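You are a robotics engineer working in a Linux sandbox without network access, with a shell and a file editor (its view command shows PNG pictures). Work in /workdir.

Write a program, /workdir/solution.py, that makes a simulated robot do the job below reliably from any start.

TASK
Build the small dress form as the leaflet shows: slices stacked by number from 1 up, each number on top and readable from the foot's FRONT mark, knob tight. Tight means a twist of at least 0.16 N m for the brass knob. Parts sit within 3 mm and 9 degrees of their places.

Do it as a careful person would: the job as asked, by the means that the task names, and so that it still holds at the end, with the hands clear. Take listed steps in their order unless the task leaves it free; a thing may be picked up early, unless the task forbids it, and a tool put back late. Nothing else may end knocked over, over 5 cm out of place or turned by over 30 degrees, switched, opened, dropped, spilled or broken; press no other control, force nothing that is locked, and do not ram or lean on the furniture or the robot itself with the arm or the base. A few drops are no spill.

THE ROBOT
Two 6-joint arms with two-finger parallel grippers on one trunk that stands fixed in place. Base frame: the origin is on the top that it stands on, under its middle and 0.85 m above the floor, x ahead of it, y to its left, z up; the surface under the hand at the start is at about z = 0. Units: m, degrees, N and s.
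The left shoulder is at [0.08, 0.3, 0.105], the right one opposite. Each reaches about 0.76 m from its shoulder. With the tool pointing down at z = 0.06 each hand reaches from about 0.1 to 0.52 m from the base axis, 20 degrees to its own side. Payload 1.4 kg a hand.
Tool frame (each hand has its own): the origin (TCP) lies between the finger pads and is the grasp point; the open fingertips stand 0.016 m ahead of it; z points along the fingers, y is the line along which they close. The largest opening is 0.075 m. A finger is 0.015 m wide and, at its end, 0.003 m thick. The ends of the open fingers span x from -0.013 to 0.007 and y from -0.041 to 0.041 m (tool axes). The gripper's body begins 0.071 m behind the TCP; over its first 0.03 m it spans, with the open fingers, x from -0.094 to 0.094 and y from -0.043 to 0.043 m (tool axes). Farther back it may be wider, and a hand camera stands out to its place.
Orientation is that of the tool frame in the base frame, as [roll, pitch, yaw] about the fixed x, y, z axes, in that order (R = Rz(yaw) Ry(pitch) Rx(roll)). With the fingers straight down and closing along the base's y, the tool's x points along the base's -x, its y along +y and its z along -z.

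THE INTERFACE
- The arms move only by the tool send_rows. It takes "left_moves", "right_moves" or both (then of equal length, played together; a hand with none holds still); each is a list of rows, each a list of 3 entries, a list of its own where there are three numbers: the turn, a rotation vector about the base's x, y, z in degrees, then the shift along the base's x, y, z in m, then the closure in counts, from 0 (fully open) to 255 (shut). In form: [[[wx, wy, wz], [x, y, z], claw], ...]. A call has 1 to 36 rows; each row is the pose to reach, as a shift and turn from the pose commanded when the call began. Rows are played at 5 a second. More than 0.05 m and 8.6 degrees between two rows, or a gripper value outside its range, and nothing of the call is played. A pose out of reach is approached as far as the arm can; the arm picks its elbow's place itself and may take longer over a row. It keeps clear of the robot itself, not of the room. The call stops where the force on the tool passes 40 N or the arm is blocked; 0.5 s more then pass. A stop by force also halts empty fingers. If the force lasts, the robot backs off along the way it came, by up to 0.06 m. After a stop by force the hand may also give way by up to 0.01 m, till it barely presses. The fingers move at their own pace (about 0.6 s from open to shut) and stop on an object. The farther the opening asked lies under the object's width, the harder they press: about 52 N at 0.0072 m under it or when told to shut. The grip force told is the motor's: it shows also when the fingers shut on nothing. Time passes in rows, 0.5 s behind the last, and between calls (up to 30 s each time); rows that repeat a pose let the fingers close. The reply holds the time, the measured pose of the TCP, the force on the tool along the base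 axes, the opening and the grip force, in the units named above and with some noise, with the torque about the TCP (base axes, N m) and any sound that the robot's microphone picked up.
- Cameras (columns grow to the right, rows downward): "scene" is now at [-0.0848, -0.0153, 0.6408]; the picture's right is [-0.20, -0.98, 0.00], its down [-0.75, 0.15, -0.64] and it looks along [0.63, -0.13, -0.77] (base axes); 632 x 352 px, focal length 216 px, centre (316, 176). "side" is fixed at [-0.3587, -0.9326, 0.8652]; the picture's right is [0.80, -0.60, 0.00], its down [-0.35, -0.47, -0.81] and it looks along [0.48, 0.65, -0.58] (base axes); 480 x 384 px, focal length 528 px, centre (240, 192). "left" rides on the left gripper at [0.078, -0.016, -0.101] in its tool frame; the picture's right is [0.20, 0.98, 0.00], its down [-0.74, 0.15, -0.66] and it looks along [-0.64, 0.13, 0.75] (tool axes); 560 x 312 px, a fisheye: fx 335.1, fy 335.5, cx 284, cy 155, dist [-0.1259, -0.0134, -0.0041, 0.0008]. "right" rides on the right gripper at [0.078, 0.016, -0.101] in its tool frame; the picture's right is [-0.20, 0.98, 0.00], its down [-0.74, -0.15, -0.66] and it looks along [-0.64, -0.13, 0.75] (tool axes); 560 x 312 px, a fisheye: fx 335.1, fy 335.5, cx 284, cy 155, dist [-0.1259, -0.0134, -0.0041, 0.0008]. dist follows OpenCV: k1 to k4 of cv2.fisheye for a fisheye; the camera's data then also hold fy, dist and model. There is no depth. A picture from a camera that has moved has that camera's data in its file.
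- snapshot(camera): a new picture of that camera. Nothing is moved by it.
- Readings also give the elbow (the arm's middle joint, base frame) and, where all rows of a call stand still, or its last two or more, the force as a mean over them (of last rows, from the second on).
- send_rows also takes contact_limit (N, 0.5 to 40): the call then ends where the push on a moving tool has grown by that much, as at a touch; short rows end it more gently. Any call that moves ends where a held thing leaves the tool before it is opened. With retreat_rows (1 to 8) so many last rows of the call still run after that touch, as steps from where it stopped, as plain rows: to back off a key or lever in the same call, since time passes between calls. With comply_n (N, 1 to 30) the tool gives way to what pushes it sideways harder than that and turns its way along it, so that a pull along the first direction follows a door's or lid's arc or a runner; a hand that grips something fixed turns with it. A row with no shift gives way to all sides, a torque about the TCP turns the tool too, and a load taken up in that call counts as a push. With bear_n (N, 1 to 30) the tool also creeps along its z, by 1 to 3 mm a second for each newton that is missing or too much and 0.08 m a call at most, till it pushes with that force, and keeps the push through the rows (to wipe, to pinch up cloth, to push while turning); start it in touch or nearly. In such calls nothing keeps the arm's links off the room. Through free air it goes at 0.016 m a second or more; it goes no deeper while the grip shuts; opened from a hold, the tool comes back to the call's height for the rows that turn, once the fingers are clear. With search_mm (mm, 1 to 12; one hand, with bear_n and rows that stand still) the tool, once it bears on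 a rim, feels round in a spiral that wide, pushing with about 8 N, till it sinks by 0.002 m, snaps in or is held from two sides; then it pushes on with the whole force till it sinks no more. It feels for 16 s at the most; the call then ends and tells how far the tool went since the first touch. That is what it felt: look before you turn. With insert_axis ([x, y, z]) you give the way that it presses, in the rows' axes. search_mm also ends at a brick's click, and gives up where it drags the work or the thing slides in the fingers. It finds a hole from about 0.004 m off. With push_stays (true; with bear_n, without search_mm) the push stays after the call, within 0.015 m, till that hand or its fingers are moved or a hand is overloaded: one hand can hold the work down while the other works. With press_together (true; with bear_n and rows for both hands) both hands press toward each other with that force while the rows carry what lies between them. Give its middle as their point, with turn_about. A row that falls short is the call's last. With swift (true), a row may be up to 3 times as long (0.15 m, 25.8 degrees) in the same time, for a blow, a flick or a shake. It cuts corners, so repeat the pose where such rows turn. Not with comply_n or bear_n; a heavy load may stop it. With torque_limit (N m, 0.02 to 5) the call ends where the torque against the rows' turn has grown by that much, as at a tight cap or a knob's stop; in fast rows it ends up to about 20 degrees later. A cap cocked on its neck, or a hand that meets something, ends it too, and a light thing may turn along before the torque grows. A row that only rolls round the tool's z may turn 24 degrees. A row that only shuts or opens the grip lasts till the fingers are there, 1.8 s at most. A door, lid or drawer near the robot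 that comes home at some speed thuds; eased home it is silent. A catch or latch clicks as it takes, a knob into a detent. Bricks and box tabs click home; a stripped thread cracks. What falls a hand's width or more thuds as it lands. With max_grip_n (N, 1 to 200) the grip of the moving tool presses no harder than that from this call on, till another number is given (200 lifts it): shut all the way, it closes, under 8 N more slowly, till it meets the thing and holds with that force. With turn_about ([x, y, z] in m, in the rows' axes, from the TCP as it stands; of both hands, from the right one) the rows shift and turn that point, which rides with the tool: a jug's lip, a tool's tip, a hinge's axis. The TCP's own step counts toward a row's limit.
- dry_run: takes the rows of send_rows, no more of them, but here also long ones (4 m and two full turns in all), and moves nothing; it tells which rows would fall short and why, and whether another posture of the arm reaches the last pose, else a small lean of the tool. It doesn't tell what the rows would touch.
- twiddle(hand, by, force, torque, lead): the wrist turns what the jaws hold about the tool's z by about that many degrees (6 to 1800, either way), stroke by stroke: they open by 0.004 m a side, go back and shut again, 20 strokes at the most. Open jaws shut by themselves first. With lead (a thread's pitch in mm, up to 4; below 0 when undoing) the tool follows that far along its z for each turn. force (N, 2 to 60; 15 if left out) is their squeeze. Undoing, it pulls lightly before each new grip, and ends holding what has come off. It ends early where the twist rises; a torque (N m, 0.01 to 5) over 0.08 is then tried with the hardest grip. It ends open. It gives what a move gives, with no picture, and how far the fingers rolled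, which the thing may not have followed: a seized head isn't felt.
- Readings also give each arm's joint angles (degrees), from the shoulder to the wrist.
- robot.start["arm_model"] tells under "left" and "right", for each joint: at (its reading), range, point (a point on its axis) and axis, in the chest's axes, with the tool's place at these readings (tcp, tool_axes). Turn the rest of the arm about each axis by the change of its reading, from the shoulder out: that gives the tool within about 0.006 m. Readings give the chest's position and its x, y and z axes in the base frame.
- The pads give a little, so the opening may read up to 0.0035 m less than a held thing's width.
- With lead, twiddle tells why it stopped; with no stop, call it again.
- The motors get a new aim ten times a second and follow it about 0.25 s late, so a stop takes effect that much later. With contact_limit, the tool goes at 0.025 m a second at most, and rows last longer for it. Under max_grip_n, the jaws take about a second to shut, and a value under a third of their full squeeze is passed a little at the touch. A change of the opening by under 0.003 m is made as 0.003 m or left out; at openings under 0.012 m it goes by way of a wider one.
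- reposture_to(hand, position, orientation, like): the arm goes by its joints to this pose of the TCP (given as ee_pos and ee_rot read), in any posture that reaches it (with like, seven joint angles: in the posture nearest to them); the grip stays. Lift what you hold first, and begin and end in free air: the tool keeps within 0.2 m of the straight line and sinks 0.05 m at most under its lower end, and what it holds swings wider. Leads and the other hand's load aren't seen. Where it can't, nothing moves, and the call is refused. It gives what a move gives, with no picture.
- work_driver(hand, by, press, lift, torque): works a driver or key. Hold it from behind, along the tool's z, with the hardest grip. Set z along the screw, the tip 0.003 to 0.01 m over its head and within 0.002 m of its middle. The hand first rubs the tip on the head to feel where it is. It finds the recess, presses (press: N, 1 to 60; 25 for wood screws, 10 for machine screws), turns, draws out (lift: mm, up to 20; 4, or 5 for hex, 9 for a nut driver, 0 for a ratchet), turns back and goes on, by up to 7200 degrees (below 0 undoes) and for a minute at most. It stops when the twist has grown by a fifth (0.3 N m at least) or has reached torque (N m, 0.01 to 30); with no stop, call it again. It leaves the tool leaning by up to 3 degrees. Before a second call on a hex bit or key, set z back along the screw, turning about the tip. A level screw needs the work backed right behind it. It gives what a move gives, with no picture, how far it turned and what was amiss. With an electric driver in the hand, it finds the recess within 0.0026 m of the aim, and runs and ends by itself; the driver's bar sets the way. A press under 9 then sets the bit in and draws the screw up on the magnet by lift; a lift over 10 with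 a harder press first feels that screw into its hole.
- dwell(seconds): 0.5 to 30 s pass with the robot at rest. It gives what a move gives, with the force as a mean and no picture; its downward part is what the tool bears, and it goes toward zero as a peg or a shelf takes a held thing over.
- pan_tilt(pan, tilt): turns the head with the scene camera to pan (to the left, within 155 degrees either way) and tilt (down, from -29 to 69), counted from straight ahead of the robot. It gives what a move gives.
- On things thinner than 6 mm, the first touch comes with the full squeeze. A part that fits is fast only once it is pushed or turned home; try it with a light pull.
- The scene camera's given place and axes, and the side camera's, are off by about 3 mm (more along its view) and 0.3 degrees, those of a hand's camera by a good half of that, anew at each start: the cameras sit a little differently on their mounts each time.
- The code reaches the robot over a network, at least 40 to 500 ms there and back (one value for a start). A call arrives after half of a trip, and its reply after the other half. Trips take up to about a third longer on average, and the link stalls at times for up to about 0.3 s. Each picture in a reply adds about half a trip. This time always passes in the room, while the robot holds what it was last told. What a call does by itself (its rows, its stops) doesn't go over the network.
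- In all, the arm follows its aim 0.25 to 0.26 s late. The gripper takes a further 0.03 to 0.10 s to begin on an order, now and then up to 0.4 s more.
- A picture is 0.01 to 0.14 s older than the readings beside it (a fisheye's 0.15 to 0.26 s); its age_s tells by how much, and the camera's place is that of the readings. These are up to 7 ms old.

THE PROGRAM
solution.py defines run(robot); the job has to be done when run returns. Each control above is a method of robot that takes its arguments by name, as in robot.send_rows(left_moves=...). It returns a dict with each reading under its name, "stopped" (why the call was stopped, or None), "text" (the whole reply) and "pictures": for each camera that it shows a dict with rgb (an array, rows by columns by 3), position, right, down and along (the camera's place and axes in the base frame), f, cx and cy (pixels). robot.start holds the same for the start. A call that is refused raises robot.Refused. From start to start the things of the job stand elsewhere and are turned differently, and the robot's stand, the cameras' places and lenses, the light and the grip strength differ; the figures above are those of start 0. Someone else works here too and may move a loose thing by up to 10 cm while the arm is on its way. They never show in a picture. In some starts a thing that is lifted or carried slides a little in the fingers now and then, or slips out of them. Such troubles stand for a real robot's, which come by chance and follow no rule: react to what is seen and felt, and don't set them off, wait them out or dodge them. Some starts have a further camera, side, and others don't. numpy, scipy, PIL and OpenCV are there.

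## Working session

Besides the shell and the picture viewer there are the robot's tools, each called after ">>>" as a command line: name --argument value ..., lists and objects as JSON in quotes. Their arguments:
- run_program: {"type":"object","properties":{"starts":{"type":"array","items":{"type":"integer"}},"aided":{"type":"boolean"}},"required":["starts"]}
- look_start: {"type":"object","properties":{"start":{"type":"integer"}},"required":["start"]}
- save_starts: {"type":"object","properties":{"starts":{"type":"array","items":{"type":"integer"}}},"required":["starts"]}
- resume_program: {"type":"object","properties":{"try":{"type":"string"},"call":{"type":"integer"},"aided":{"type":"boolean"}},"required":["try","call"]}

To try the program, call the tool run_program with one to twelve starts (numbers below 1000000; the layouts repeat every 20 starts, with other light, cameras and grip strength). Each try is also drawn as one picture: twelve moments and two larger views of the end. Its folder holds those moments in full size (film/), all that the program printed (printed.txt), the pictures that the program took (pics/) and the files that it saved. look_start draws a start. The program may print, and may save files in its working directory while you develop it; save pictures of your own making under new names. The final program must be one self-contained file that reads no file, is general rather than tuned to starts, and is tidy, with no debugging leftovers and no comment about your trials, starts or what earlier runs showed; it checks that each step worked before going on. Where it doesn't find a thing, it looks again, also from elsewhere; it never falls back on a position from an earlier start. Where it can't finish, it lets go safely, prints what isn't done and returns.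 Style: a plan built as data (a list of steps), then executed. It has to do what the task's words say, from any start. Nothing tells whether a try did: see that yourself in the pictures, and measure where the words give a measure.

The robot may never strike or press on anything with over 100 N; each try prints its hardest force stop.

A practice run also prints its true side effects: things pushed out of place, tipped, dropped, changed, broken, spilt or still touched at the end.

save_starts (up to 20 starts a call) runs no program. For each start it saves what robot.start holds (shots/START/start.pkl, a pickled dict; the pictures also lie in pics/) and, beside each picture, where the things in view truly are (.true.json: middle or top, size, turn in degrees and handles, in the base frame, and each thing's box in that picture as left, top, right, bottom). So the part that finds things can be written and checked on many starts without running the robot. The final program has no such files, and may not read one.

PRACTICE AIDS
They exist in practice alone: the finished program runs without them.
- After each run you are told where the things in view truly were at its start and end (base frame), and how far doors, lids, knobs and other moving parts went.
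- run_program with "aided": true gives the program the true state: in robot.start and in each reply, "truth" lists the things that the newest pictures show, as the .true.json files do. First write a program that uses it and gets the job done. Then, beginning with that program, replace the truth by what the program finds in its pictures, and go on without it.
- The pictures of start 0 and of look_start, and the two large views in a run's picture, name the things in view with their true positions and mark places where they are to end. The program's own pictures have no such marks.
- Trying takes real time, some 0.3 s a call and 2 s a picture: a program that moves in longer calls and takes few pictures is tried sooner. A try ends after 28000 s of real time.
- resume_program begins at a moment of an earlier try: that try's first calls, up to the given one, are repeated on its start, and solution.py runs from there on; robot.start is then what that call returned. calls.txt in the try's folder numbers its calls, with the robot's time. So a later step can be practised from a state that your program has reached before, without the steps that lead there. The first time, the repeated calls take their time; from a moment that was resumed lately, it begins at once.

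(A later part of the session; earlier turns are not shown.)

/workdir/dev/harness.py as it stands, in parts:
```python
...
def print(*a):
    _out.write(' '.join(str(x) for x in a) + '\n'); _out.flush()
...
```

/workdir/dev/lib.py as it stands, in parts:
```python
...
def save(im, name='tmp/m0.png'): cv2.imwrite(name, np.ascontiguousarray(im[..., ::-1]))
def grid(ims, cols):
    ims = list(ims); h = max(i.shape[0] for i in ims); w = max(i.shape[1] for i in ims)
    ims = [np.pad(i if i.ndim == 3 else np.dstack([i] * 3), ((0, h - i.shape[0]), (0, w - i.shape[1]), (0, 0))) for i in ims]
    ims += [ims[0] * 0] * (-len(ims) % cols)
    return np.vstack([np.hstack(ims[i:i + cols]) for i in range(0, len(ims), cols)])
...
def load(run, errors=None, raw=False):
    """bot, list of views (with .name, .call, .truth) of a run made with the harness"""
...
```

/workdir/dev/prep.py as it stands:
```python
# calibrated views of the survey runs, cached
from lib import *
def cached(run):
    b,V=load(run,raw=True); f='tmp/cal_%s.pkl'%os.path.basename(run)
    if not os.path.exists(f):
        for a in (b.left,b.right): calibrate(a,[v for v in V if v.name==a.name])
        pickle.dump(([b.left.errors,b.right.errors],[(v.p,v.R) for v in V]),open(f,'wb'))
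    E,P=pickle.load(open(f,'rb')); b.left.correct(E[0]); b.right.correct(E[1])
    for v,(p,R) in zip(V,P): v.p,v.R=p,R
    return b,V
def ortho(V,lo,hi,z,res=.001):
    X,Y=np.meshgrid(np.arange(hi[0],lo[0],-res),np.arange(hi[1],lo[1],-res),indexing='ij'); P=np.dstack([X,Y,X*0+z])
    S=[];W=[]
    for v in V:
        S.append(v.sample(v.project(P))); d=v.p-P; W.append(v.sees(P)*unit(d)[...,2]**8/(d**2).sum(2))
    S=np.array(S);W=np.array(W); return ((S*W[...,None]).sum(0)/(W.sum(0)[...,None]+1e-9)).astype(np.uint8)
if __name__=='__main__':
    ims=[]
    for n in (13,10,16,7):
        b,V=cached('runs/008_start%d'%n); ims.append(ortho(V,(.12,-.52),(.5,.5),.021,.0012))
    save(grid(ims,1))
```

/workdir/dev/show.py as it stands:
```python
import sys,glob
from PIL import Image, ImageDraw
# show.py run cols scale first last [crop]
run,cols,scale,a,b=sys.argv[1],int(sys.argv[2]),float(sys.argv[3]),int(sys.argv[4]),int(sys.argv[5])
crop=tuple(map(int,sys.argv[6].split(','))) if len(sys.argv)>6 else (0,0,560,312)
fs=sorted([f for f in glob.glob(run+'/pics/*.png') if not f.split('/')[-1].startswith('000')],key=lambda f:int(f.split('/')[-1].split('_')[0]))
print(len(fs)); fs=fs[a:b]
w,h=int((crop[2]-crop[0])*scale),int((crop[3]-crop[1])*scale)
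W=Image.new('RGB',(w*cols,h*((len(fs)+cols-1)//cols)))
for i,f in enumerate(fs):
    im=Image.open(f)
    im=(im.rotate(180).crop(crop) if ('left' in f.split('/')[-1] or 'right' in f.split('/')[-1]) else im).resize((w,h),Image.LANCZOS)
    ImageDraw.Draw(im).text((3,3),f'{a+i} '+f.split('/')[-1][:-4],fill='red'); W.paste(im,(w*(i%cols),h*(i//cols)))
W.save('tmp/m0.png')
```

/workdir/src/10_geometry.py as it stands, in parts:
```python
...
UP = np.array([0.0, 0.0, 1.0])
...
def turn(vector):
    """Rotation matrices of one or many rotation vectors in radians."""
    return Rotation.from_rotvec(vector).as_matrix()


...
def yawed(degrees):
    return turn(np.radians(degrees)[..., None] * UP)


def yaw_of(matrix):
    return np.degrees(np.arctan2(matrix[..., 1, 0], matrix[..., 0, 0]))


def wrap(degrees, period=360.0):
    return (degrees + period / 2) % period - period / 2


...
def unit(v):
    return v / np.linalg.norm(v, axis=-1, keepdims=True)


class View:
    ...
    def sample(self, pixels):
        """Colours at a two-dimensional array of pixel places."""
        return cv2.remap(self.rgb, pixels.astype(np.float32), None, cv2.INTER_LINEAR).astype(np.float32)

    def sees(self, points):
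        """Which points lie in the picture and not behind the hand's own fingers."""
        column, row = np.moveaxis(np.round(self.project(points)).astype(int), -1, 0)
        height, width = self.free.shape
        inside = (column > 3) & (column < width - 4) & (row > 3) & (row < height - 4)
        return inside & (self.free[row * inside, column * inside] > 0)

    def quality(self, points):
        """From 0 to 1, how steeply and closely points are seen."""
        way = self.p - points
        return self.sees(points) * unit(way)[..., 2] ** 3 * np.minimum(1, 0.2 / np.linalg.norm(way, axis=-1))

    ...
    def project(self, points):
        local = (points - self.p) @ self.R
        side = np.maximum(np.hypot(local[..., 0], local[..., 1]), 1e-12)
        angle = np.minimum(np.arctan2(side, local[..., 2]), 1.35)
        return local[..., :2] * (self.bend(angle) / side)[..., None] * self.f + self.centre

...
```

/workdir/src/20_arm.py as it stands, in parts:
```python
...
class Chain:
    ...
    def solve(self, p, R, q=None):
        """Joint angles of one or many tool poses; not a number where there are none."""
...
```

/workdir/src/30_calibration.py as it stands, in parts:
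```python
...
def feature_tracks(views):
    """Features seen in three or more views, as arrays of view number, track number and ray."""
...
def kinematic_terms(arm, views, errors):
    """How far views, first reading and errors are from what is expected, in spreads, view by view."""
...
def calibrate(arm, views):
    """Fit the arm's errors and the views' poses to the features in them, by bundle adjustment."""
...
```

View /workdir/tmp/m0.png

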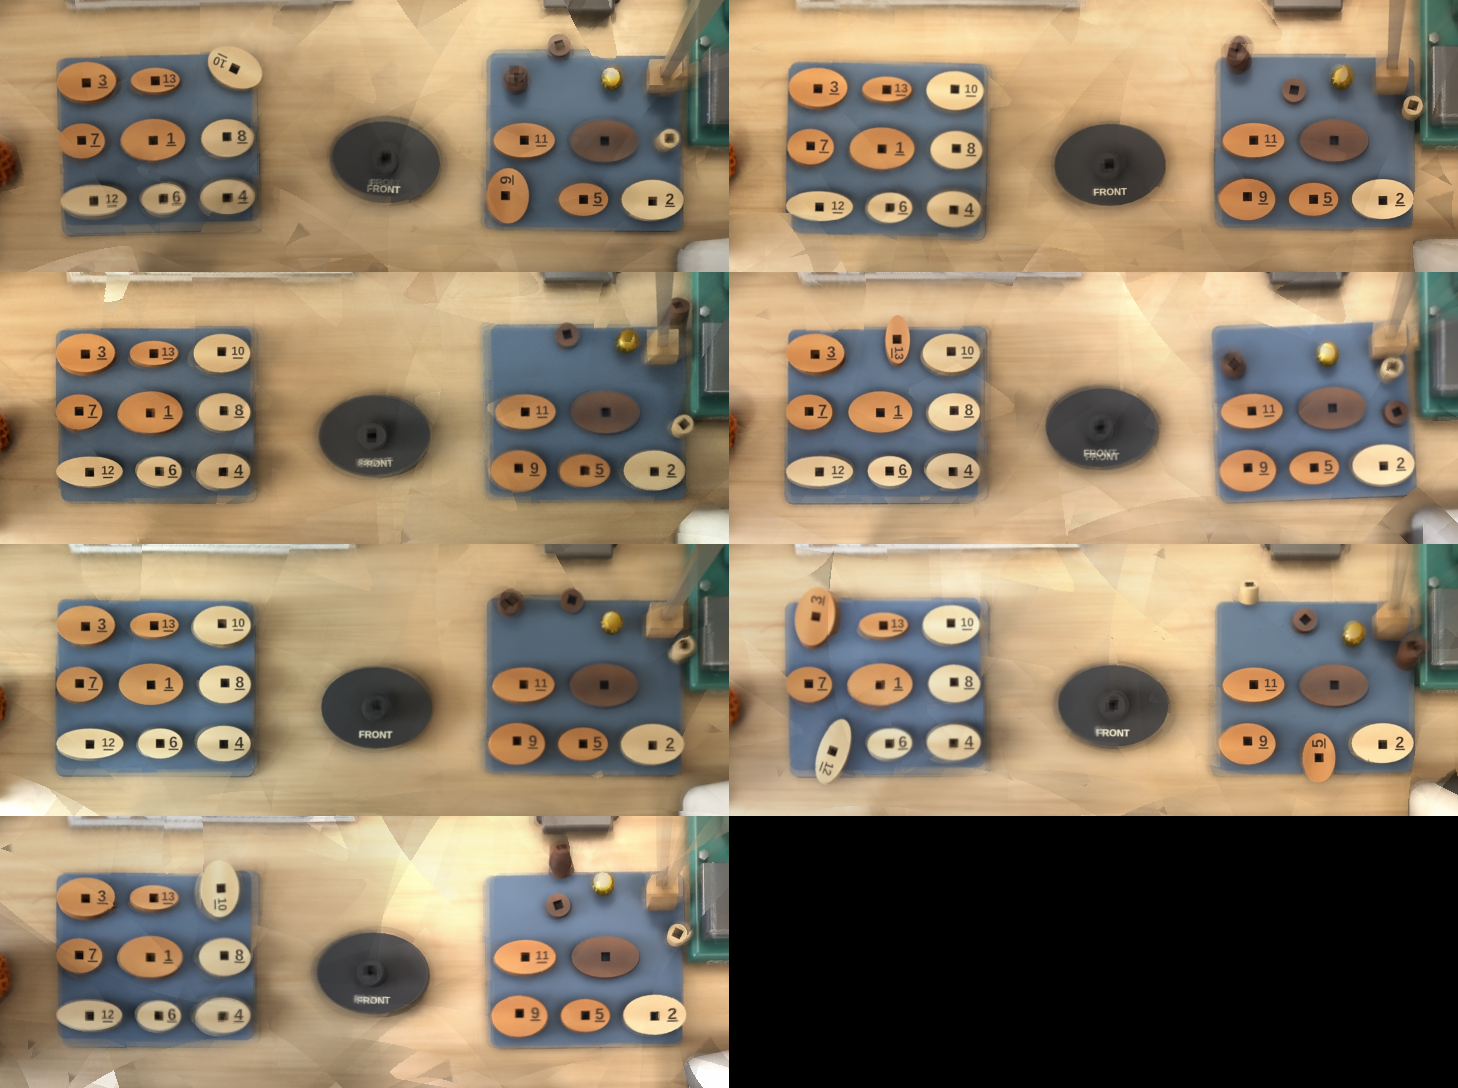

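```bash
cd /workdir; cat > dev/t19.py <<'E'
from prep import *
ims=[]
def crops(n,p,k=6,r=.035):
    b,V=cached('runs/017_start%d'%n); p=np.array(p)
    V=sorted(V,key=lambda v:-v.quality(p[None])[0])
    for v in V[:3]+V[5:5+k-3]:
        z=unit(p-v.p); x=unit(np.cross(z,[1,0,.3])); y=np.cross(z,x); g=np.linspace(-r,r,200)
        P=p+g[None,:,None]*x+g[:,None,None]*y
        ims.append(cv2.remap(v.rgb,v.project(P).astype(np.float32),None,cv2.INTER_CUBIC))
crops(103,(.391,-.355,.02)); crops(118,(.405,-.345,.02)); crops(116,(.44,-.229,.015)); crops(118,(.44,-.285,.02)); crops(107,(.438,-.447,.02),r=.07)
save(grid(ims,6))
import glob
for n in range(20):
    T=json.load(open(glob.glob('shots/%d/pics/000_scene*.true.json'%n)[0]))
    T=T if isinstance(T,list) else T.get('things',T)
    print(n,[(i,t['name'][:6],t['centre'],t['yaw'],t['tilt']) for i,t in enumerate(T) if t.get('tilt',0)>0 or (i>2 and abs(t['centre'][2]-.0135)>.002)])
E
python3 dev/t19.py
```

```text
0 []
1 []
2 []
3 []
4 []
5 []
6 []
7 [(2, 'thick ', [0.438, -0.447, 0.02], 25.0, 26)]
8 []
9 []
10 []
11 []
12 []
13 []
14 []
15 []
16 []
17 []
18 [(2, 'thick ', [0.439, -0.285, 0.02], 18.0, 24)]
19 []
```

View /workdir/tmp/m0.png

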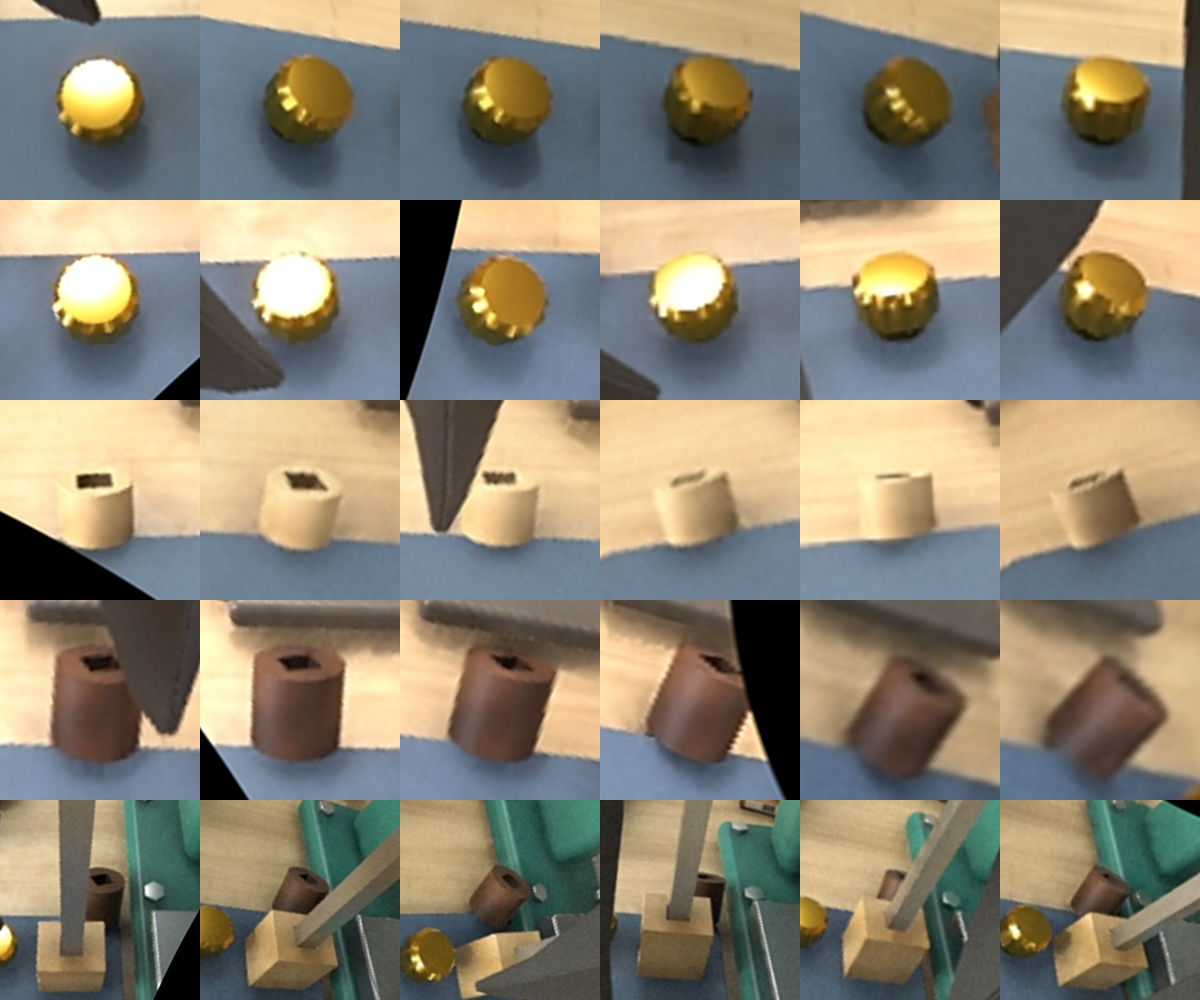

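```bash
cd /workdir; cat > dev/t20.py <<'E'
from prep import *
import time
def mosaic(views, points):
    total, weights = 0, 1e-9
    for view in views:
        weight = view.quality(points)[..., None] ** 2
        total = total + weight * np.log(view.sample(view.project(points)) + 8)
        weights = weights + weight
    return (total / weights).astype(np.float32), weights[..., 0]
PITCH=.002
def ring(r0,r1):
    d=np.hypot(*np.mgrid[-8:9,-8:9])*PITCH; k=((d>=r0)&(d<=r1)).astype(np.float32); return k/k.sum()
def holes(views, low, high):
    xs,ys=np.arange(low[0],high[0],PITCH),np.arange(low[1],high[1],PITCH)
    zs=np.array([.010,.019,.028,.037]); S=[]; B=[]
    for z in zs:
        P=np.stack(np.broadcast_arrays(xs[:,None],ys,z),-1); m,w=mosaic(views,P); g=m.mean(2)
        k=ring(.0095,.012); mean=cv2.filter2D(g,-1,k); sd=np.sqrt(np.maximum(cv2.filter2D(g*g,-1,k)-mean**2,0))
        inner=cv2.filter2D(g,-1,ring(0,.005))
        S.append((mean-sd-inner)*(cv2.erode(w,np.ones((15,15)))>1e-4)); B.append(cv2.filter2D(m[...,1]-m[...,2],-1,ring(0,.011)))
    S=np.array(S); best=S.max(0); peak=(best==cv2.dilate(best,np.ones((9,9))))&(best>.1)
    out=[(best[i,j],np.array([xs[i],ys[j],zs[S[:,i,j].argmax()]])) for i,j in np.argwhere(peak)]
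    return sorted(out,key=lambda o:-o[0]),best,B[2]
if __name__=='__main__':
  ims=[]
  for n in (103,104,107,109,111,116,118):
    b,V=cached('runs/017_start%d'%n); t=time.time()
    H,best,B=holes(V,(.12,-.5),(.49,.5)); print(n,time.time()-t,len(H),np.array([h[0] for h in H]))
    print('   ',[tuple((h[1]*1e3).round().astype(int).tolist()) for h in H[15:26]])
    im=np.clip(np.dstack([best*300,B*150,B*0]),0,255).astype(np.uint8)[::-1,::-1]; ims.append(cv2.resize(im,None,fx=1.4,fy=1.4))
  save(grid(ims,2))
E
python3 dev/t20.py
```

```text
103 3.916452646255493 86 [1.8  1.72 1.7  1.61 1.61 1.6  1.6  1.54 1.54 1.51 1.47 1.46 1.42 1.36 1.13 0.96 0.84 0.64 0.6  0.53 0.53 0.44 0.41 0.37 0.36 0.35 0.34 0.32 0.31 0.3  0.3  0.29 0.29 0.28 0.28 0.24 0.24 0.21 0.21 0.2  0.19 0.19 0.19
 0.18 0.18 0.18 0.18 0.18 0.17 0.16 0.16 0.15 0.15 0.15 0.15 0.15 0.15 0.14 0.14 0.14 0.14 0.14 0.13 0.13 0.13 0.13 0.13 0.13 0.13 0.13 0.12 0.12 0.12 0.12 0.12 0.12 0.12 0.11 0.11 0.11 0.11 0.11 0.11 0.1  0.1  0.1 ]
    [(304, -346, 19), (278, -40, 28), (488, -364, 37), (442, -282, 10), (488, 390, 37), (120, -40, 37), (270, 498, 10), (120, 368, 37), (378, 362, 37), (216, -438, 19), (308, 162, 19)]
104 2.8221280574798584 70 [1.84 1.73 1.67 1.67 1.64 1.59 1.56 1.56 1.52 1.5  1.46 1.46 1.45 1.43 1.42 1.24 0.95 0.8  0.58 0.41 0.36 0.34 0.33 0.31 0.27 0.25 0.25 0.25 0.24 0.23 0.22 0.22 0.2  0.19 0.19 0.17 0.15 0.15 0.15 0.15 0.15 0.14 0.14
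 0.14 0.14 0.14 0.14 0.14 0.14 0.13 0.13 0.13 0.13 0.13 0.13 0.12 0.12 0.12 0.12 0.11 0.11 0.1  0.1  0.1  0.1  0.1  0.1  0.1  0.1  0.1 ]
    [(350, -456, 28), (376, -290, 19), (306, -348, 19), (330, -466, 10), (444, -218, 10), (206, 164, 19), (296, 162, 19), (216, -438, 19), (228, -248, 19), (120, -284, 28), (382, -358, 10)]
107 3.029517412185669 77 [1.9  1.85 1.82 1.72 1.7  1.67 1.63 1.61 1.61 1.6  1.6  1.59 1.49 1.38 1.1  1.07 0.88 0.74 0.46 0.45 0.38 0.37 0.34 0.32 0.3  0.29 0.28 0.27 0.27 0.24 0.23 0.23 0.22 0.22 0.21 0.21 0.21 0.2  0.19 0.18 0.18 0.17 0.17
 0.17 0.16 0.16 0.16 0.15 0.15 0.15 0.14 0.14 0.13 0.13 0.13 0.12 0.12 0.12 0.12 0.12 0.11 0.11 0.11 0.11 0.11 0.11 0.11 0.11 0.11 0.11 0.11 0.1  0.1  0.1  0.1  0.1  0.1 ]
    [(414, -294, 19), (306, -348, 19), (446, -446, 37), (222, 258, 19), (224, 166, 19), (306, 166, 19), (228, -248, 19), (216, -440, 19), (270, 498, 10), (146, -68, 37), (290, -472, 28)]
109 2.841765880584717 69 [1.89 1.72 1.64 1.5  1.49 1.47 1.44 1.43 1.43 1.42 1.41 1.4  1.39 1.36 1.35 0.96 0.91 0.77 0.73 0.52 0.38 0.37 0.37 0.36 0.36 0.32 0.27 0.25 0.25 0.23 0.22 0.22 0.21 0.2  0.2  0.2  0.2  0.19 0.19 0.19 0.18 0.18 0.17
 0.17 0.17 0.16 0.15 0.15 0.14 0.14 0.14 0.13 0.13 0.13 0.13 0.12 0.12 0.12 0.12 0.12 0.11 0.11 0.1  0.1  0.1  0.1  0.1  0.1  0.1 ]
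    [(120, -452, 37), (364, -424, 28), (306, -436, 19), (312, -344, 19), (120, 232, 37), (222, 164, 19), (378, -410, 10), (222, 258, 19), (262, 498, 19), (300, -500, 10), (306, 164, 19)]
111 2.6662282943725586 63 [1.95 1.89 1.82 1.77 1.77 1.65 1.63 1.62 1.59 1.55 1.53 1.51 1.49 1.38 1.37 1.09 0.95 0.86 0.43 0.36 0.35 0.34 0.33 0.29 0.27 0.24 0.22 0.22 0.22 0.22 0.22 0.21 0.21 0.2  0.18 0.18 0.16 0.16 0.15 0.15 0.14 0.14 0.14
 0.14 0.14 0.14 0.13 0.12 0.12 0.12 0.12 0.12 0.11 0.11 0.11 0.11 0.1  0.1  0.1  0.1  0.1  0.1  0.1 ]
    [(354, -454, 28), (304, -346, 19), (422, -300, 19), (336, -464, 10), (310, 166, 19), (220, 166, 19), (262, 498, 19), (220, 258, 19), (488, -356, 37), (214, -438, 19), (228, -246, 19)]
116 2.8281705379486084 80 [1.68 1.64 1.6  1.58 1.54 1.53 1.52 1.45 1.44 1.4  1.38 1.36 1.35 1.27 1.25 1.01 0.85 0.78 0.47 0.41 0.38 0.35 0.33 0.33 0.31 0.31 0.3  0.3  0.3  0.29 0.27 0.27 0.27 0.26 0.25 0.24 0.24 0.21 0.2  0.2  0.19 0.19 0.19
 0.18 0.18 0.18 0.18 0.18 0.18 0.17 0.15 0.15 0.14 0.14 0.14 0.14 0.13 0.13 0.13 0.13 0.13 0.13 0.12 0.12 0.12 0.12 0.12 0.12 0.12 0.11 0.11 0.11 0.11 0.11 0.1  0.1  0.1  0.1  0.1  0.1 ]
    [(398, -306, 19), (304, -346, 19), (166, -500, 19), (440, -226, 28), (316, -464, 10), (456, 354, 37), (434, 358, 37), (488, -102, 19), (222, 164, 19), (472, -114, 37), (228, -248, 19)]
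118 2.989100694656372 81 [1.8  1.78 1.76 1.75 1.68 1.67 1.66 1.61 1.6  1.58 1.51 1.49 1.43 1.43 1.43 1.04 0.87 0.55 0.5  0.5  0.48 0.41 0.39 0.37 0.37 0.35 0.35 0.34 0.32 0.31 0.31 0.3  0.29 0.27 0.26 0.26 0.25 0.24 0.23 0.22 0.21 0.21 0.2
 0.2  0.19 0.19 0.19 0.19 0.18 0.18 0.17 0.17 0.16 0.16 0.16 0.16 0.15 0.15 0.15 0.15 0.15 0.14 0.14 0.14 0.14 0.14 0.14 0.14 0.13 0.13 0.13 0.12 0.12 0.12 0.12 0.11 0.11 0.11 0.11 0.11 0.1 ]
    [(378, -280, 19), (306, -348, 19), (444, -282, 37), (450, 484, 28), (488, -360, 37), (132, 404, 19), (120, 310, 37), (180, 468, 10), (220, 166, 19), (184, 442, 37), (216, -438, 28)]
```

View /workdir/tmp/m0.png

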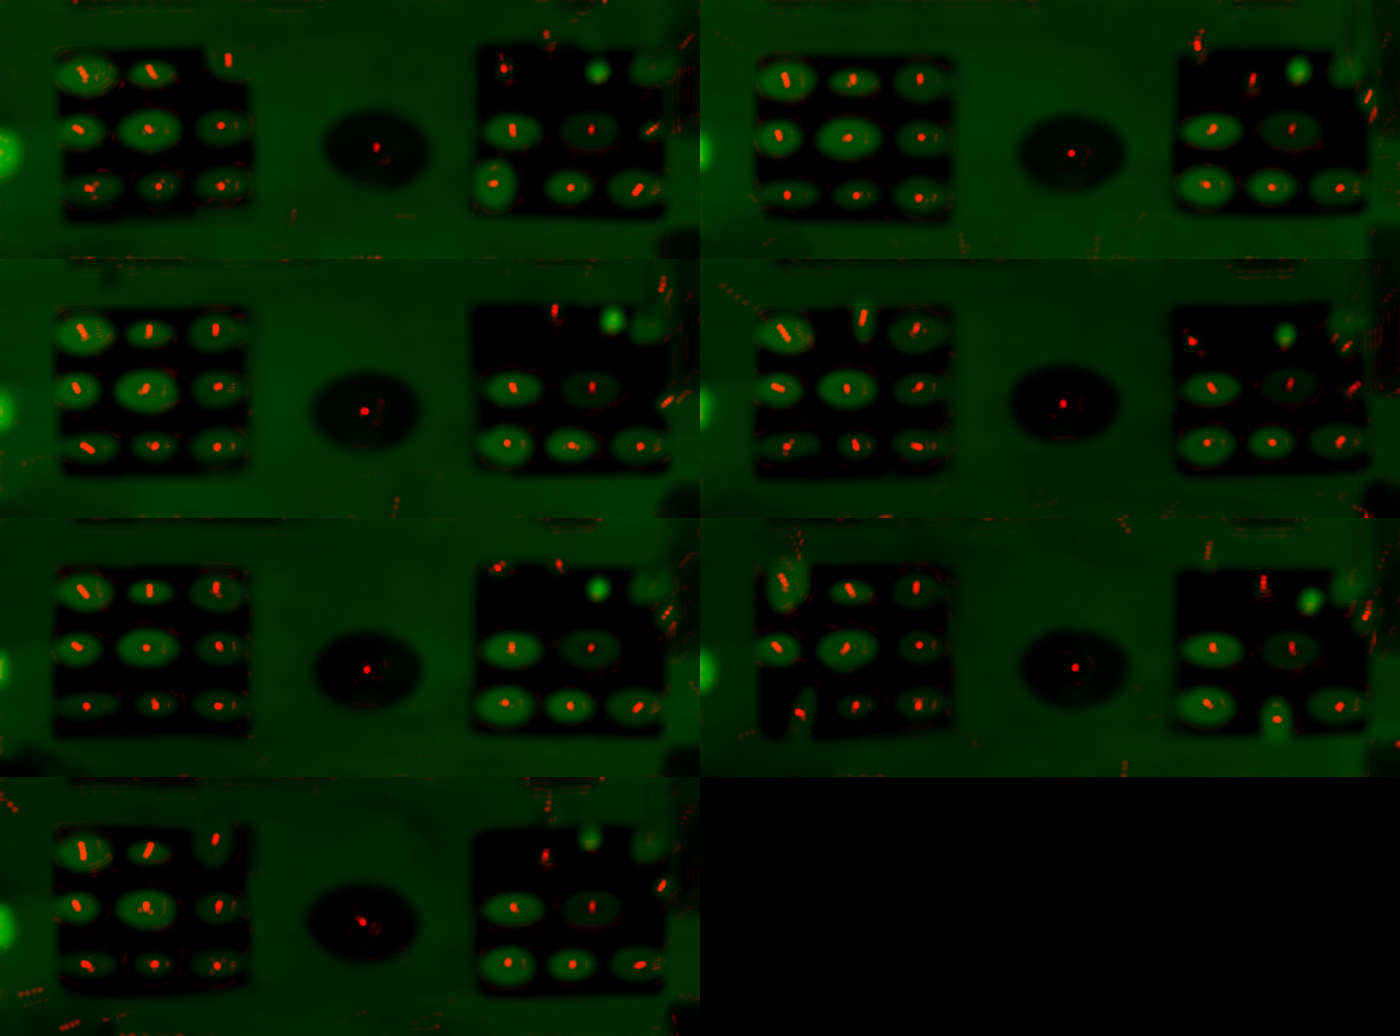

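```bash
cd /workdir; cat > src/40_fitting.py <<'E'


# ---------------------------------------------------------------- shapes, and fitting them to edges

HOLE = 0.0125
STUD = 0.015
QUARTERS = yawed(np.arange(4) * 90.0)

# How far a fit may shift (m) and turn (radians) a thing about the base's axes.
UPRIGHT = [0.01, 0.01, 0.004, 0, 0, 0.2]
ANY_WAY = [0.01, 0.01, 0.01, 0.15, 0.15, 0.2]


def rim(length, width, centre, eye):
    """Points on a level ellipse, its directions there, and how far the wall under them faces the eye."""
    angle = np.linspace(0, 2 * np.pi, 40, endpoint=False)
    points = np.c_[length * np.cos(angle), width * np.sin(angle), 0 * angle] / 2 + centre
    along = unit(np.c_[-length * np.sin(angle), width * np.cos(angle), 0 * angle])
    return points, along, (np.cross(along, UP) * unit(eye - points)).sum(1)


class Thing:
    """An oval or round disc with a square hole. p is the middle of the hole's top, x the long axis.

    The disc's own middle lies bulge along y from the hole and its top boss under the hole's; mark is
    where its lettering is.
    """

    def __init__(self, name, size, bulge=0.0, boss=0.0, mark=None):
        self.name, self.size, self.bulge, self.boss, self.mark = name, np.array(size), bulge, boss, mark
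        self.p, self.R = np.zeros(3), np.eye(3)

    def at(self, p, R):
        other = copy.copy(self)
        other.p, other.R = p, R
        return other

    def moved(self, p, R):
        """A copy turned by R and then shifted by p."""
        return self.at(p + R @ self.p, R @ self.R)

    def changed(self, step):
        return self.at(self.p + step[:3], turn(step[3:]) @ self.R)

    def middle(self):
        return self.p + self.R @ [0, self.bulge, -self.boss - self.size[2] / 2]

    def bottom(self):
        return self.p - self.R[:, 2] * (self.boss + self.size[2])

    def tilt(self):
        return np.degrees(np.arccos(min(self.R[2, 2], 1)))

    def balls(self):
        """Balls (x, y, z, radius) in a row that cover the thing."""
        length, width, height = self.size
        row = np.linspace(-1, 1, 3)[:, None] * self.R[:, 0] * (length - width) / 2
        return np.c_[self.middle() + row, np.full(3, width / 2)]

    def posts(self):
        """Upright cylinders (x, y, radius, top) that cover the thing."""
        balls = self.balls()
        return np.c_[balls[:, [0, 1, 3]], np.full(len(balls), self.p[2] - self.boss)]

    def edges(self, eye):
        """Groups of points on edges, the edges' directions and which of them show, in the thing's axes."""
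        points, along, facing = rim(*self.size[:2], [0, self.bulge, -self.boss], eye)
        return Hole.edges(self, eye) + [(points, along, (facing < 0) | (eye[2] > 0)),
                                        (points - self.size[2] * UP, along, facing > 0.15)]

    def outline(self, eye):
        points, ways, shown = map(np.concatenate, zip(*self.edges((eye - self.p) @ self.R)))
        return self.p + points @ self.R.T, ways @ self.R.T, shown


class Hole(Thing):
    """The mouth of a square hole alone."""

    def edges(self, eye):
        side = np.c_[np.full(4, 0.5), np.linspace(-0.3, 0.3, 4), np.zeros(4)] * HOLE
        return [(side @ quarter.T, np.tile(quarter[:, 1], (4, 1)), np.full(4, unit(eye)[2] > 0.2))
                for quarter in QUARTERS]


class Knob(Thing):
    """A fluted drum with a narrower flat top, on a narrower hub."""

    dims = np.array([0.024, 0.029, 0.003, 0.016])

    def edges(self, eye):
        top, along, _ = rim(self.dims[0], self.dims[0], 0, eye)
        drum, _, facing = rim(self.dims[1], self.dims[1], 0, eye)
        return [(top, along, np.full(len(top), eye[2] > 0)), (drum - self.dims[2] * UP, along, np.abs(facing + 0.05) < 0.2),
                (drum - self.dims[3] * UP, along, facing > 0.15)]


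class Spine(Thing):
    """The square rod. p is the middle of its shoulder, on which the stud stands; bare is how much of it shows."""

    bare = 0.2

    def balls(self):
        return np.c_[self.p + np.linspace(STUD, -self.size[2], 14)[:, None] * self.R[:, 2], np.full(14, 0.012)]

    def posts(self):
        return np.array([[self.p[0], self.p[1], 0.01, self.p[2] + STUD]])

    def edges(self, eye):
        down = np.arange(0.004, self.bare, 0.005)[:, None] * -UP
        corners = QUARTERS @ (self.size * [0.5, 0.5, 0])
        return [(corner + down, np.tile(UP, (len(down), 1)), np.full(len(down), (corner * (eye - corner) > 0).sum() == 1))
                for corner in corners]


def edge_near(view, pixels, normals, reach):
    """Offset along each normal of the clearest edge within reach pixels, and its contrast."""
    offsets = np.arange(-reach - 1.5, reach + 1.6, 0.5)
    lines = pixels[:, None] + offsets[:, None] * normals[:, None]
    aside = normals[:, None, ::-1] * [1, -1]
    profile = sum(view.sample(lines + shift * aside) for shift in (-1, 0, 1)) / 3
    contrast = np.linalg.norm(profile[:, 4:] - profile[:, :-4], axis=2)
    offsets = offsets[2:-2]
    peak = (contrast[:, 1:-1] >= contrast[:, :-2]) & (contrast[:, 1:-1] >= contrast[:, 2:])
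    best = (peak * np.sqrt(contrast[:, 1:-1]) * np.exp(-0.5 * (offsets[1:-1] / reach) ** 2)).argmax(1) + 1
    before, at, after = (contrast[np.arange(len(best)), best + i] for i in (-1, 0, 1))
    fine = 0.25 * (after - before) / np.maximum(2 * at - before - after, 1e-6)
    return offsets[best] + np.clip(fine, -0.25, 0.25), at * peak.any(1)


def compare(thing, views, reach):
    """For each point of a thing's outline in the views: the pixels to the nearest edge, that edge's
    contrast, and by how many pixels the point follows each shift and turn of the thing."""
    rows = [np.zeros((0, 8))]
    for view in views:
        points, ways, shown = thing.outline(view.p)
        shown &= view.sees(points)
        if shown.sum() >= 8:
            points, ways = points[shown], ways[shown]
            pixels = view.project(points)
            rates = (view.project(points[:, None] + 1e-5 * np.eye(3)) - pixels[:, None]) / 1e-5
            normals = unit(np.einsum("ni,nij->nj", ways, rates))[:, ::-1] * [1, -1]
            by_shift = np.einsum("nij,nj->ni", rates, normals)
            rows.append(np.c_[(*edge_near(view, pixels, normals, reach), by_shift, np.cross(points - thing.p, by_shift))])
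    rows = np.vstack(rows)
    return rows[:, 0], rows[:, 1], rows[:, 2:]


def fit(thing, views, spread, reaches=(6, 4, 3, 2, 2)):
    """A copy of a thing moved onto its edges in the views, with the share of its outline that they support."""
    spread, total = np.maximum(spread, 1e-7), np.zeros(6)
    for reach in reaches:
        miss, contrast, slope = compare(thing.changed(total), views, reach)
        step = np.zeros(6)
        for scale in reach * np.array([1, 0.5, 0.3, 0.2]):
            weight = np.minimum(contrast / 25, 1) / (1 + ((miss - slope @ step) / scale) ** 2) / 0.5 ** 2
            step = np.linalg.solve(slope.T @ (weight[:, None] * slope) + np.diag(spread ** -2),
                                   slope.T @ (weight * miss) - total / spread ** 2)
        total += step
    fitted = thing.changed(total)
    fitted.support = np.sum((np.abs(miss - slope @ step) < 0.9) & (contrast > 8)) / max(len(miss), 14)
    return fitted
E
cat > src/45_finding.py <<'E'


# ---------------------------------------------------------------- finding the parts

# Length, width and bulge of the slices in mm, from number 1 up.
SLICES = [(90, 58, 1), (87, 56, 2), (82, 54, 2), (75, 50, 1), (69, 46, 0), (62, 42, 0), (65, 49, -1),
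          (72, 53, -2), (78, 58, -4), (80, 54, -2), (86, 48, 0), (94, 42, 1), (68, 34, 1)]
FOOT = Thing("foot", [0.156, 0.116, 0.018], boss=0.018, mark=[0, -0.038])
SPINE = Spine("spine", [0.012, 0.012, 0.253])
KNOB = Knob("knob", [0.029, 0.029, 0.022])
STACK = [Thing("column", [0.032, 0.032, 0.030]), Thing("hem", [0.096, 0.059, 0.009]),
         *[Thing("slice %d" % (i + 1), [length / 1e3, width / 1e3, 0.012], bulge / 1e3, mark=[0.02, 0])
           for i, (length, width, bulge) in enumerate(SLICES)],
         Thing("neck", [0.026, 0.026, 0.020]), Thing("cap", [0.033, 0.033, 0.009])]
PITCH = 0.002


def level_grid(low, high, pitch, z):
    xs, ys = (np.arange(a, b, pitch) for a, b in zip(low, high))
    return np.stack(np.broadcast_arrays(xs[:, None], ys, z), -1)


def mosaic(views, points):
    """Logarithms of the colours on a grid of points, from the views that see them best; and where any does."""
    total, weights = 0, 1e-9
    for view in views:
        weight = view.quality(points)[..., None] ** 2
        total = total + weight * np.log(view.sample(view.project(points)) + 8)
        weights = weights + weight
    return (total / weights).astype(np.float32), cv2.erode(weights[..., 0], np.ones((13, 13))) > 1e-4


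def ring_mean(image, inner, outer):
    radius = np.hypot(*np.mgrid[-8:9, -8:9]) * PITCH
    ring = (radius >= inner) & (radius <= outer)
    return cv2.filter2D(image, -1, ring / ring.sum())


def peaks(scores, grids, least, most):
    """The points of level grids at which the scores peak, the highest first."""
    scores, grids = np.array(scores), np.array(grids)
    best = scores.max(0)
    i, j = np.nonzero((best == cv2.dilate(best, np.ones((9, 9)))) & (best > least))
    return grids[scores.argmax(0)[i, j], i, j][np.argsort(-best[i, j])[:most]]


def spots(views, low, high):
    """Places that look like a hole, dark in an even ring, and places that look like brass."""
    grids, holes, brass = [level_grid(low, high, PITCH, z) for z in (0.010, 0.019, 0.028, 0.037)], [], []
    for grid in grids:
        colour, seen = mosaic(views, grid)
        grey = colour.mean(2)
        around = ring_mean(grey, 0.0095, 0.012)
        uneven = np.sqrt(np.maximum(ring_mean(grey ** 2, 0.0095, 0.012) - around ** 2, 0))
        holes.append(seen * (around - uneven - ring_mean(grey, 0, 0.005)))
        brass.append(seen * ring_mean(colour @ np.float32([-0.5, 1.5, -1]), 0, 0.014))
    return peaks(holes, grids, 0.3, 45), peaks(brass[1:3], grids[1:3], 0.4, 3)


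def best_views(views, point, count=8):
    quality = np.array([view.quality(point[None])[0] for view in views])
    return [views[i] for i in np.argsort(-quality)[:count] if quality[i] > 0]


def lettering(thing, views):
    """How much the brightness varies where the thing's lettering should be."""
    patch = level_grid(np.subtract(thing.mark, 0.008), np.add(thing.mark, 0.008), 0.001, -thing.boss)
    return mosaic(views, thing.p + patch @ thing.R.T)[0].mean(2).std()


def support_of(thing, views):
    miss, contrast, _ = compare(thing, views, 3)
    return np.sum(np.exp(-0.25 * miss ** 2) * (contrast > 8)) / max(len(miss), 14)


def parts_around(hole, views):
    """The parts whose outlines best go with a hole, fitted."""
    axes = (yawed(yaw_of(hole.R)) if hole.tilt() < 9 else hole.R) @ QUARTERS
    guesses = []
    for mark in (FOOT, STACK[2]):
        marked = int(np.argmax([lettering(mark.at(hole.p, R), views[:3]) for R in axes]))
        guesses += [part.at(hole.p, axes[marked]) for part in [FOOT] + STACK if part.mark == mark.mark]
    guesses += [part.at(hole.p, R) for part in STACK if part.mark is None for R in axes[:2]]
    guesses = [guess for guess in guesses if -0.006 < guess.bottom()[2] < 0.026]
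    guesses.sort(key=lambda guess: -support_of(guess, views[:4]))
    return [fit(guess, views, UPRIGHT if hole.tilt() < 4 else ANY_WAY, (4, 3, 2, 2)) for guess in guesses[:4]]


def recognise(views, low, high):
    """The parts with a hole, and the knob, that the views show between two corners, by name."""
    holes, brass = spots(views, low, high)
    fits = []
    for spot in holes:
        near = best_views(views, spot)
        hole = max((fit(Hole("hole", [HOLE] * 3).at(spot, yawed(yaw)), near, ANY_WAY) for yaw in (0.0, 30.0, 60.0)),
                   key=lambda hole: hole.support)
        if hole.support > 0.4:
            fits += parts_around(hole, near)
    for spot in brass:
        fits += [fit(KNOB.at(spot * [1, 1, 0] + z * UP, np.eye(3)), best_views(views, spot), UPRIGHT, (8, 6, 4, 3, 2, 2))
                 for z in (0.022, 0.03)]
    found = {}
    for part in sorted(fits, key=lambda part: -part.support):
        taken = any(np.linalg.norm(part.p - other.p) < 0.015 for other in found.values())
        if part.support > 0.5 and part.name not in found and not taken:
            found[part.name] = part
    return found, fits
E
cat > dev/t21.py <<'E'
from prep import *
import time
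NAMES=['foot','spine','column','hem']+['slice %d'%i for i in range(1,13)]
for run in sys.argv[1:]:
    b,V=cached('runs/'+run); t=time.time()
    F,fits=recognise(V,(.12,-.49),(.49,.49)); print(run,'%.1fs'%(time.time()-t),len(F),len(fits),'missing',[p.name for p in [FOOT,KNOB]+STACK if p.name not in F])
    T=dict(zip(NAMES,V[-1].truth)); s=''
    for p in [FOOT]+STACK+[KNOB]:
        if p.name not in F: continue
        f=F[p.name]; other=max([g.support for g in fits if g.name!=f.name and np.linalg.norm(g.p-f.p)<.015]+[0])
        if p.name in T:
            e=(f.middle()-T[p.name]['centre'])*1e3; dy=wrap(yaw_of(f.R)-T[p.name]['yaw'],360 if f.mark else 180 if p.name=='hem' else 90)
            bad=np.abs(e[:2]).max()>3 or abs(dy)>3 or f.support<.8 or other>f.support-.15 or f.tilt()>2
            if bad: print('    ',p.name,'%.2f/%.2f'%(f.support,other),e,'%.1f'%dy,'tilt %.0f'%f.tilt())
        elif p.name!='slice 13' or f.support<.8: print('    ',p.name,'%.2f/%.2f'%(f.support,other),f.p*1e3,'%.0f tilt %.0f'%(yaw_of(f.R),f.tilt()))
E
(python3 dev/t21.py 017_start10{3,4,7,9} 008_start7 > tmp/a.txt 2>&1 &  python3 dev/t21.py 017_start11{1,6,8} 008_start{10,13,16} > tmp/b.txt 2>&1; wait); cat tmp/a.txt tmp/b.txt
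```

```text
017_start103 8.7s 15 112 missing ['foot', 'slice 11', 'slice 12', 'slice 13']
     slice 1 0.78/0.58 [ 0.44 -2.61 -0.29] 1.0 tilt 0
     slice 3 0.88/0.81 [-0.73 -0.04  0.28] 1.0 tilt 0
     slice 4 0.86/0.57 [ 2.43 -4.43 -2.33] 1.6 tilt 0
     slice 6 0.85/0.47 [ 0.61 -4.23 -1.97] 1.3 tilt 0
     slice 8 0.79/0.50 [ 2.54 -2.31 -1.32] 1.0 tilt 0
     slice 10 0.75/0.69 [ 2.51 -0.32  0.45] 0.6 tilt 0
     neck 0.98/0.39 [ 304.17 -433.22   28.24] 0 tilt 0
     cap 0.89/0.46 [ 437.84 -282.68   14.88] 20 tilt 22
     knob 0.78/0.00 [ 388.96 -356.18   32.19] 0 tilt 0
017_start104 6.9s 15 98 missing ['slice 6', 'slice 9', 'slice 12', 'slice 13']
     foot 0.72/0.27 [-0.99  0.01 -8.91] 0.4 tilt 0
     neck 0.98/0.46 [ 349.43 -455.72   29.02] -17 tilt 0
     cap 0.94/0.39 [ 375.5  -290.64   18.8 ] -9 tilt 0
     knob 0.83/0.00 [ 389.65 -356.47   32.91] -0 tilt 0
017_start107 7.7s 19 94 missing []
     column 0.59/0.53 [ 2.74 -1.37 -0.31] -3.9 tilt 26
     slice 11 0.85/0.54 [ 0.55 -0.24 -1.46] -179.5 tilt 0
     slice 13 0.73/0.46 [387.06 285.31  19.67] -90 tilt 0
     neck 0.87/0.40 [ 285.84 -454.89   26.32] 130 tilt 0
     cap 0.94/0.42 [ 415.57 -294.11   16.21] 14 tilt 0
     knob 0.79/0.00 [ 403.14 -377.72   29.88] 0 tilt 0
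017_start109 9.1s 17 102 missing ['slice 6', 'slice 12']
     foot 0.54/0.23 [-4.75 -1.09 -7.6 ] 0.7 tilt 0
     neck 0.99/0.44 [ 364.68 -425.18   28.87] 75 tilt 1
     cap 0.97/0.40 [ 306.09 -435.85   18.08] 113 tilt 1
     knob 0.81/0.00 [ 382.87 -337.28   32.14] -0 tilt 0
008_start7 9.5s 14 86 missing ['foot', 'column', 'slice 11', 'slice 12', 'slice 13']
     slice 4 0.79/0.57 [-24.73 -16.39   0.04] 175.7 tilt 0
     neck 0.99/0.46 [ 285.71 -454.5    27.47] 41 tilt 0
     cap 0.98/0.43 [ 415.05 -293.88   17.59] 13 tilt 0
     knob 0.83/0.00 [ 402.23 -376.88   31.74] 0 tilt 0
017_start111 7.6s 16 94 missing ['slice 6', 'slice 11', 'slice 12']
     foot 0.73/0.27 [-0.16  1.1  -8.74] -0.3 tilt 0
     neck 0.85/0.44 [ 353.7  -454.48   28.69] 89 tilt 1
     cap 0.97/0.40 [ 423.05 -299.89   16.85] 74 tilt 2
     knob 0.72/0.00 [ 389.2  -355.9    31.65] -0 tilt 0
017_start116 7.1s 16 96 missing ['slice 3', 'slice 12', 'slice 13']
     foot 0.61/0.23 [-1.39 -0.25 -9.08] -0.3 tilt 0
     slice 1 0.70/0.51 [-0.09  0.08 -0.99] 0.2 tilt 0
     slice 7 0.71/0.58 [-0.53  0.24 -0.43] 1.3 tilt 2
     neck 0.73/0.44 [ 442.47 -228.53   23.03] 93 tilt 37
     cap 0.99/0.43 [ 397.25 -306.48   17.74] 45 tilt 0
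     knob 0.88/0.00 [ 372.54 -373.55   31.79] 0 tilt 0
017_start118 8.0s 16 112 missing ['slice 11', 'slice 12', 'slice 13']
     foot 0.58/0.29 [ -3.78  -0.1  -10.3 ] -1.0 tilt 1
     column 0.69/0.45 [-1.57  1.31  1.52] 1.8 tilt 25
     slice 8 0.79/0.58 [-1.14  0.98 -2.19] -0.5 tilt 0
     neck 0.93/0.46 [ 333.12 -447.     30.6 ] 65 tilt 0
     cap 0.94/0.36 [ 376.79 -280.84   19.87] 19 tilt 0
     knob 0.85/0.00 [ 403.58 -344.07   33.13] 0 tilt 0
008_start10 10.3s 18 86 missing ['slice 12']
     foot 0.79/0.36 [ 1.97  0.89 -9.36] -0.2 tilt 0
     neck 0.94/0.44 [ 303.34 -433.26   29.6 ] 89 tilt 0
     cap 0.99/0.41 [ 397.09 -273.21   17.64] 4 tilt 1
     knob 0.79/0.00 [ 389.28 -357.14   32.02] -0 tilt 0
008_start13 8.4s 15 94 missing ['slice 5', 'slice 11', 'slice 12', 'slice 13']
     foot 0.65/0.24 [ 0.57  0.84 -7.9 ] 0.5 tilt 0
     neck 0.98/0.38 [ 289.26 -429.5    29.51] -22 tilt 0
     cap 1.00/0.39 [ 389.8  -288.78   17.97] -1 tilt 0
     knob 0.86/0.00 [ 389.48 -356.83   32.26] 0 tilt 0
008_start16 8.9s 17 94 missing ['foot', 'slice 12']
     neck 0.79/0.37 [ 441.86 -229.36   25.01] 5 tilt 31
     cap 1.00/0.40 [ 397.35 -307.28   17.96] 45 tilt 0
     knob 0.78/0.00 [ 372.33 -374.31   32.28] 0 tilt 0
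```

```bash
cd /workdir; cat > dev/t22.py <<'E'
from prep import *
for n in (103,109,118,104):
  b,V=load('runs/017_start%d'%n,raw=True)
  for a in (b.left,b.right):
    W=[v for v in V if v.name==a.name]; seen,track,ray=feature_tracks(W)
    C,inl=calibrate(a,W); g=kinematic_terms(a,W,a.errors)
    print(n,a.name,len(seen),inl,np.bincount(seen),'\n   rms',np.sqrt((g[:6*len(W)].reshape(-1,6)**2).mean(1)).round(1),'anchor',g[6*len(W):6*len(W)+3],'\n   err',a.errors,'\n   sd',np.sqrt(np.diag(C)))
E
python3 dev/t22.py; python3 dev/show.py runs/017_start103 4 0.6 0 16
```

```text
103 left 672 626 [ 9 74 62 10 96  0 46 57 38 88  0 65  0 29 98] 
   rms [0.5 0.9 0.8 0.7 0.4 0.  0.6 0.4 0.3 0.5 0.  0.4 0.  0.5 0.7 0. ] anchor [0.   0.02 0.01] 
   err [  0.02  -0.    -1.14  -0.09   4.01   1.47  -1.73  -0.82  -0.03  -0.11  -0.15   0.03  -2.7  -10.21  -7.77   0.1   -1.1 ] 
   sd [0.4  0.34 0.4  0.4  0.11 0.22 0.43 0.49 0.91 0.07 0.08 0.19 1.1  2.5  2.59 0.2  0.2 ]
103 right 633 562 [17 34 61 50 68 61 65 27 23  0 57 41  7  8 25  0 22 31 36] 
   rms [0.2 0.8 0.5 0.7 0.7 0.7 0.8 0.6 0.5 0.  0.6 0.5 0.8 0.4 1.  0.  0.3 0.9 0.2 0. ] anchor [-0.02 -0.01  0.01] 
   err [ 0.01 -0.09  0.22  1.7   1.6   0.94  0.84 -1.13 -2.51 -0.01  0.1   0.06  9.93  4.06 -4.55  0.1  -1.1 ] 
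   sd [0.39 0.23 0.32 0.32 0.1  0.2  0.39 0.46 0.56 0.07 0.07 0.19 0.98 2.4  2.18 0.2  0.2 ]
109 left 797 733 [82 36 14 65 12 95 87 73 72 30 46 56 23 27 51 28] 
   rms [1.  0.6 0.4 0.4 0.8 0.5 1.  1.1 0.9 0.8 0.9 0.8 0.5 0.4 0.5 0.8] anchor [-0.    0.    0.01] 
   err [ 0.    0.24 -0.59  0.2   0.34 -0.23  3.06  1.39 -4.3  -0.22 -0.2  -0.07  0.47 -1.07 -4.43  0.1  -1.1 ] 
   sd [0.39 0.18 0.29 0.26 0.07 0.2  0.33 0.45 0.64 0.04 0.06 0.19 0.88 2.45 1.93 0.2  0.2 ]
109 right 752 676 [17 35 66 44 44 91 34 22 98 11 46 29 28 30 21  6 24 48 29 29] 
   rms [0.4 0.5 0.6 1.4 0.7 0.7 0.8 0.7 1.  0.2 0.6 0.8 0.7 0.4 0.4 0.3 0.5 0.7 0.5 0.8] anchor [0.   0.01 0.  ] 
   err [-0.02  0.55 -0.06 -0.57 -2.42  1.76  0.35 -1.07 -1.1  -0.07 -0.12  0.06 -0.73 -8.15 -0.67  0.1  -1.1 ] 
   sd [0.39 0.2  0.29 0.29 0.08 0.2  0.33 0.46 0.61 0.06 0.06 0.19 0.89 2.47 2.13 0.2  0.2 ]
118 left 1096 1002 [ 61 111  47  55 106  71  77  27  93  91  88 123  61  26  24  35] 
   rms [1.1 1.2 0.6 0.3 0.7 0.9 0.9 0.9 1.  1.3 0.9 0.5 0.9 0.7 0.5 0.2] anchor [ 0.   -0.01  0.  ] 
   err [-0.01  0.16  0.43 -1.4  -1.44 -0.23 -0.76  0.74 -1.75 -0.11 -0.23 -0.02 -2.07  4.02 -0.17  0.1  -1.1 ] 
   sd [0.39 0.22 0.36 0.34 0.08 0.21 0.38 0.47 0.73 0.05 0.06 0.19 0.97 2.46 2.25 0.2  0.2 ]
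118 right 787 673 [39 53 32 68 83 14 35  8 13 61 33 52 62 44  0 64 40 36 26 24] 
   rms [0.6 0.7 0.7 0.7 0.5 0.6 0.8 0.8 0.3 0.3 0.8 0.6 1.2 1.  0.  0.7 0.8 0.4 0.5 0.9] anchor [-0.02  0.   -0.  ] 
   err [-0.01  0.59  0.72  2.28 -1.8  -3.19 -0.33  1.63 -0.91  0.22  0.08 -0.09 14.11 -2.46  0.07  0.1  -1.1 ] 
   sd [0.39 0.19 0.31 0.3  0.09 0.21 0.33 0.48 0.75 0.06 0.06 0.19 0.86 2.38 2.07 0.2  0.2 ]
104 left 862 767 [31 70 57 70 63 59 56 52 67 36 86 19 48 69 10 69] 
   rms [1.  1.  0.9 0.9 0.2 0.9 0.8 0.7 0.7 0.7 0.9 0.8 0.8 1.2 0.7 1. ] anchor [-0.01  0.    0.  ] 
   err [-0.    0.3   0.39  0.67  0.13  0.39 -0.99  1.39 -1.97 -0.27  0.06 -0.05  6.31 -0.07 -0.93  0.1  -1.1 ] 
   sd [0.39 0.21 0.38 0.39 0.07 0.21 0.39 0.45 0.81 0.05 0.06 0.19 0.96 2.41 2.36 0.2  0.2 ]
104 right 674 598 [41 29 36 52 44 37 57 39 28 23 52 28 34 16 39 25 27 32 17 18] 
   rms [0.4 1.  1.1 0.7 1.1 0.6 0.7 0.7 0.8 0.8 0.3 1.  0.3 0.4 0.8 0.7 0.7 0.3 0.7 0.5] anchor [-0.01  0.    0.  ] 
   err [-0.    0.07  0.29  0.92 -0.78 -1.77 -2.39  0.91 -0.39 -0.15 -0.11 -0.06  6.98 -0.74 -2.81  0.1  -1.1 ] 
   sd [0.39 0.23 0.27 0.26 0.08 0.2  0.32 0.45 0.65 0.05 0.06 0.19 0.93 2.42 2.02 0.2  0.2 ]
36
```

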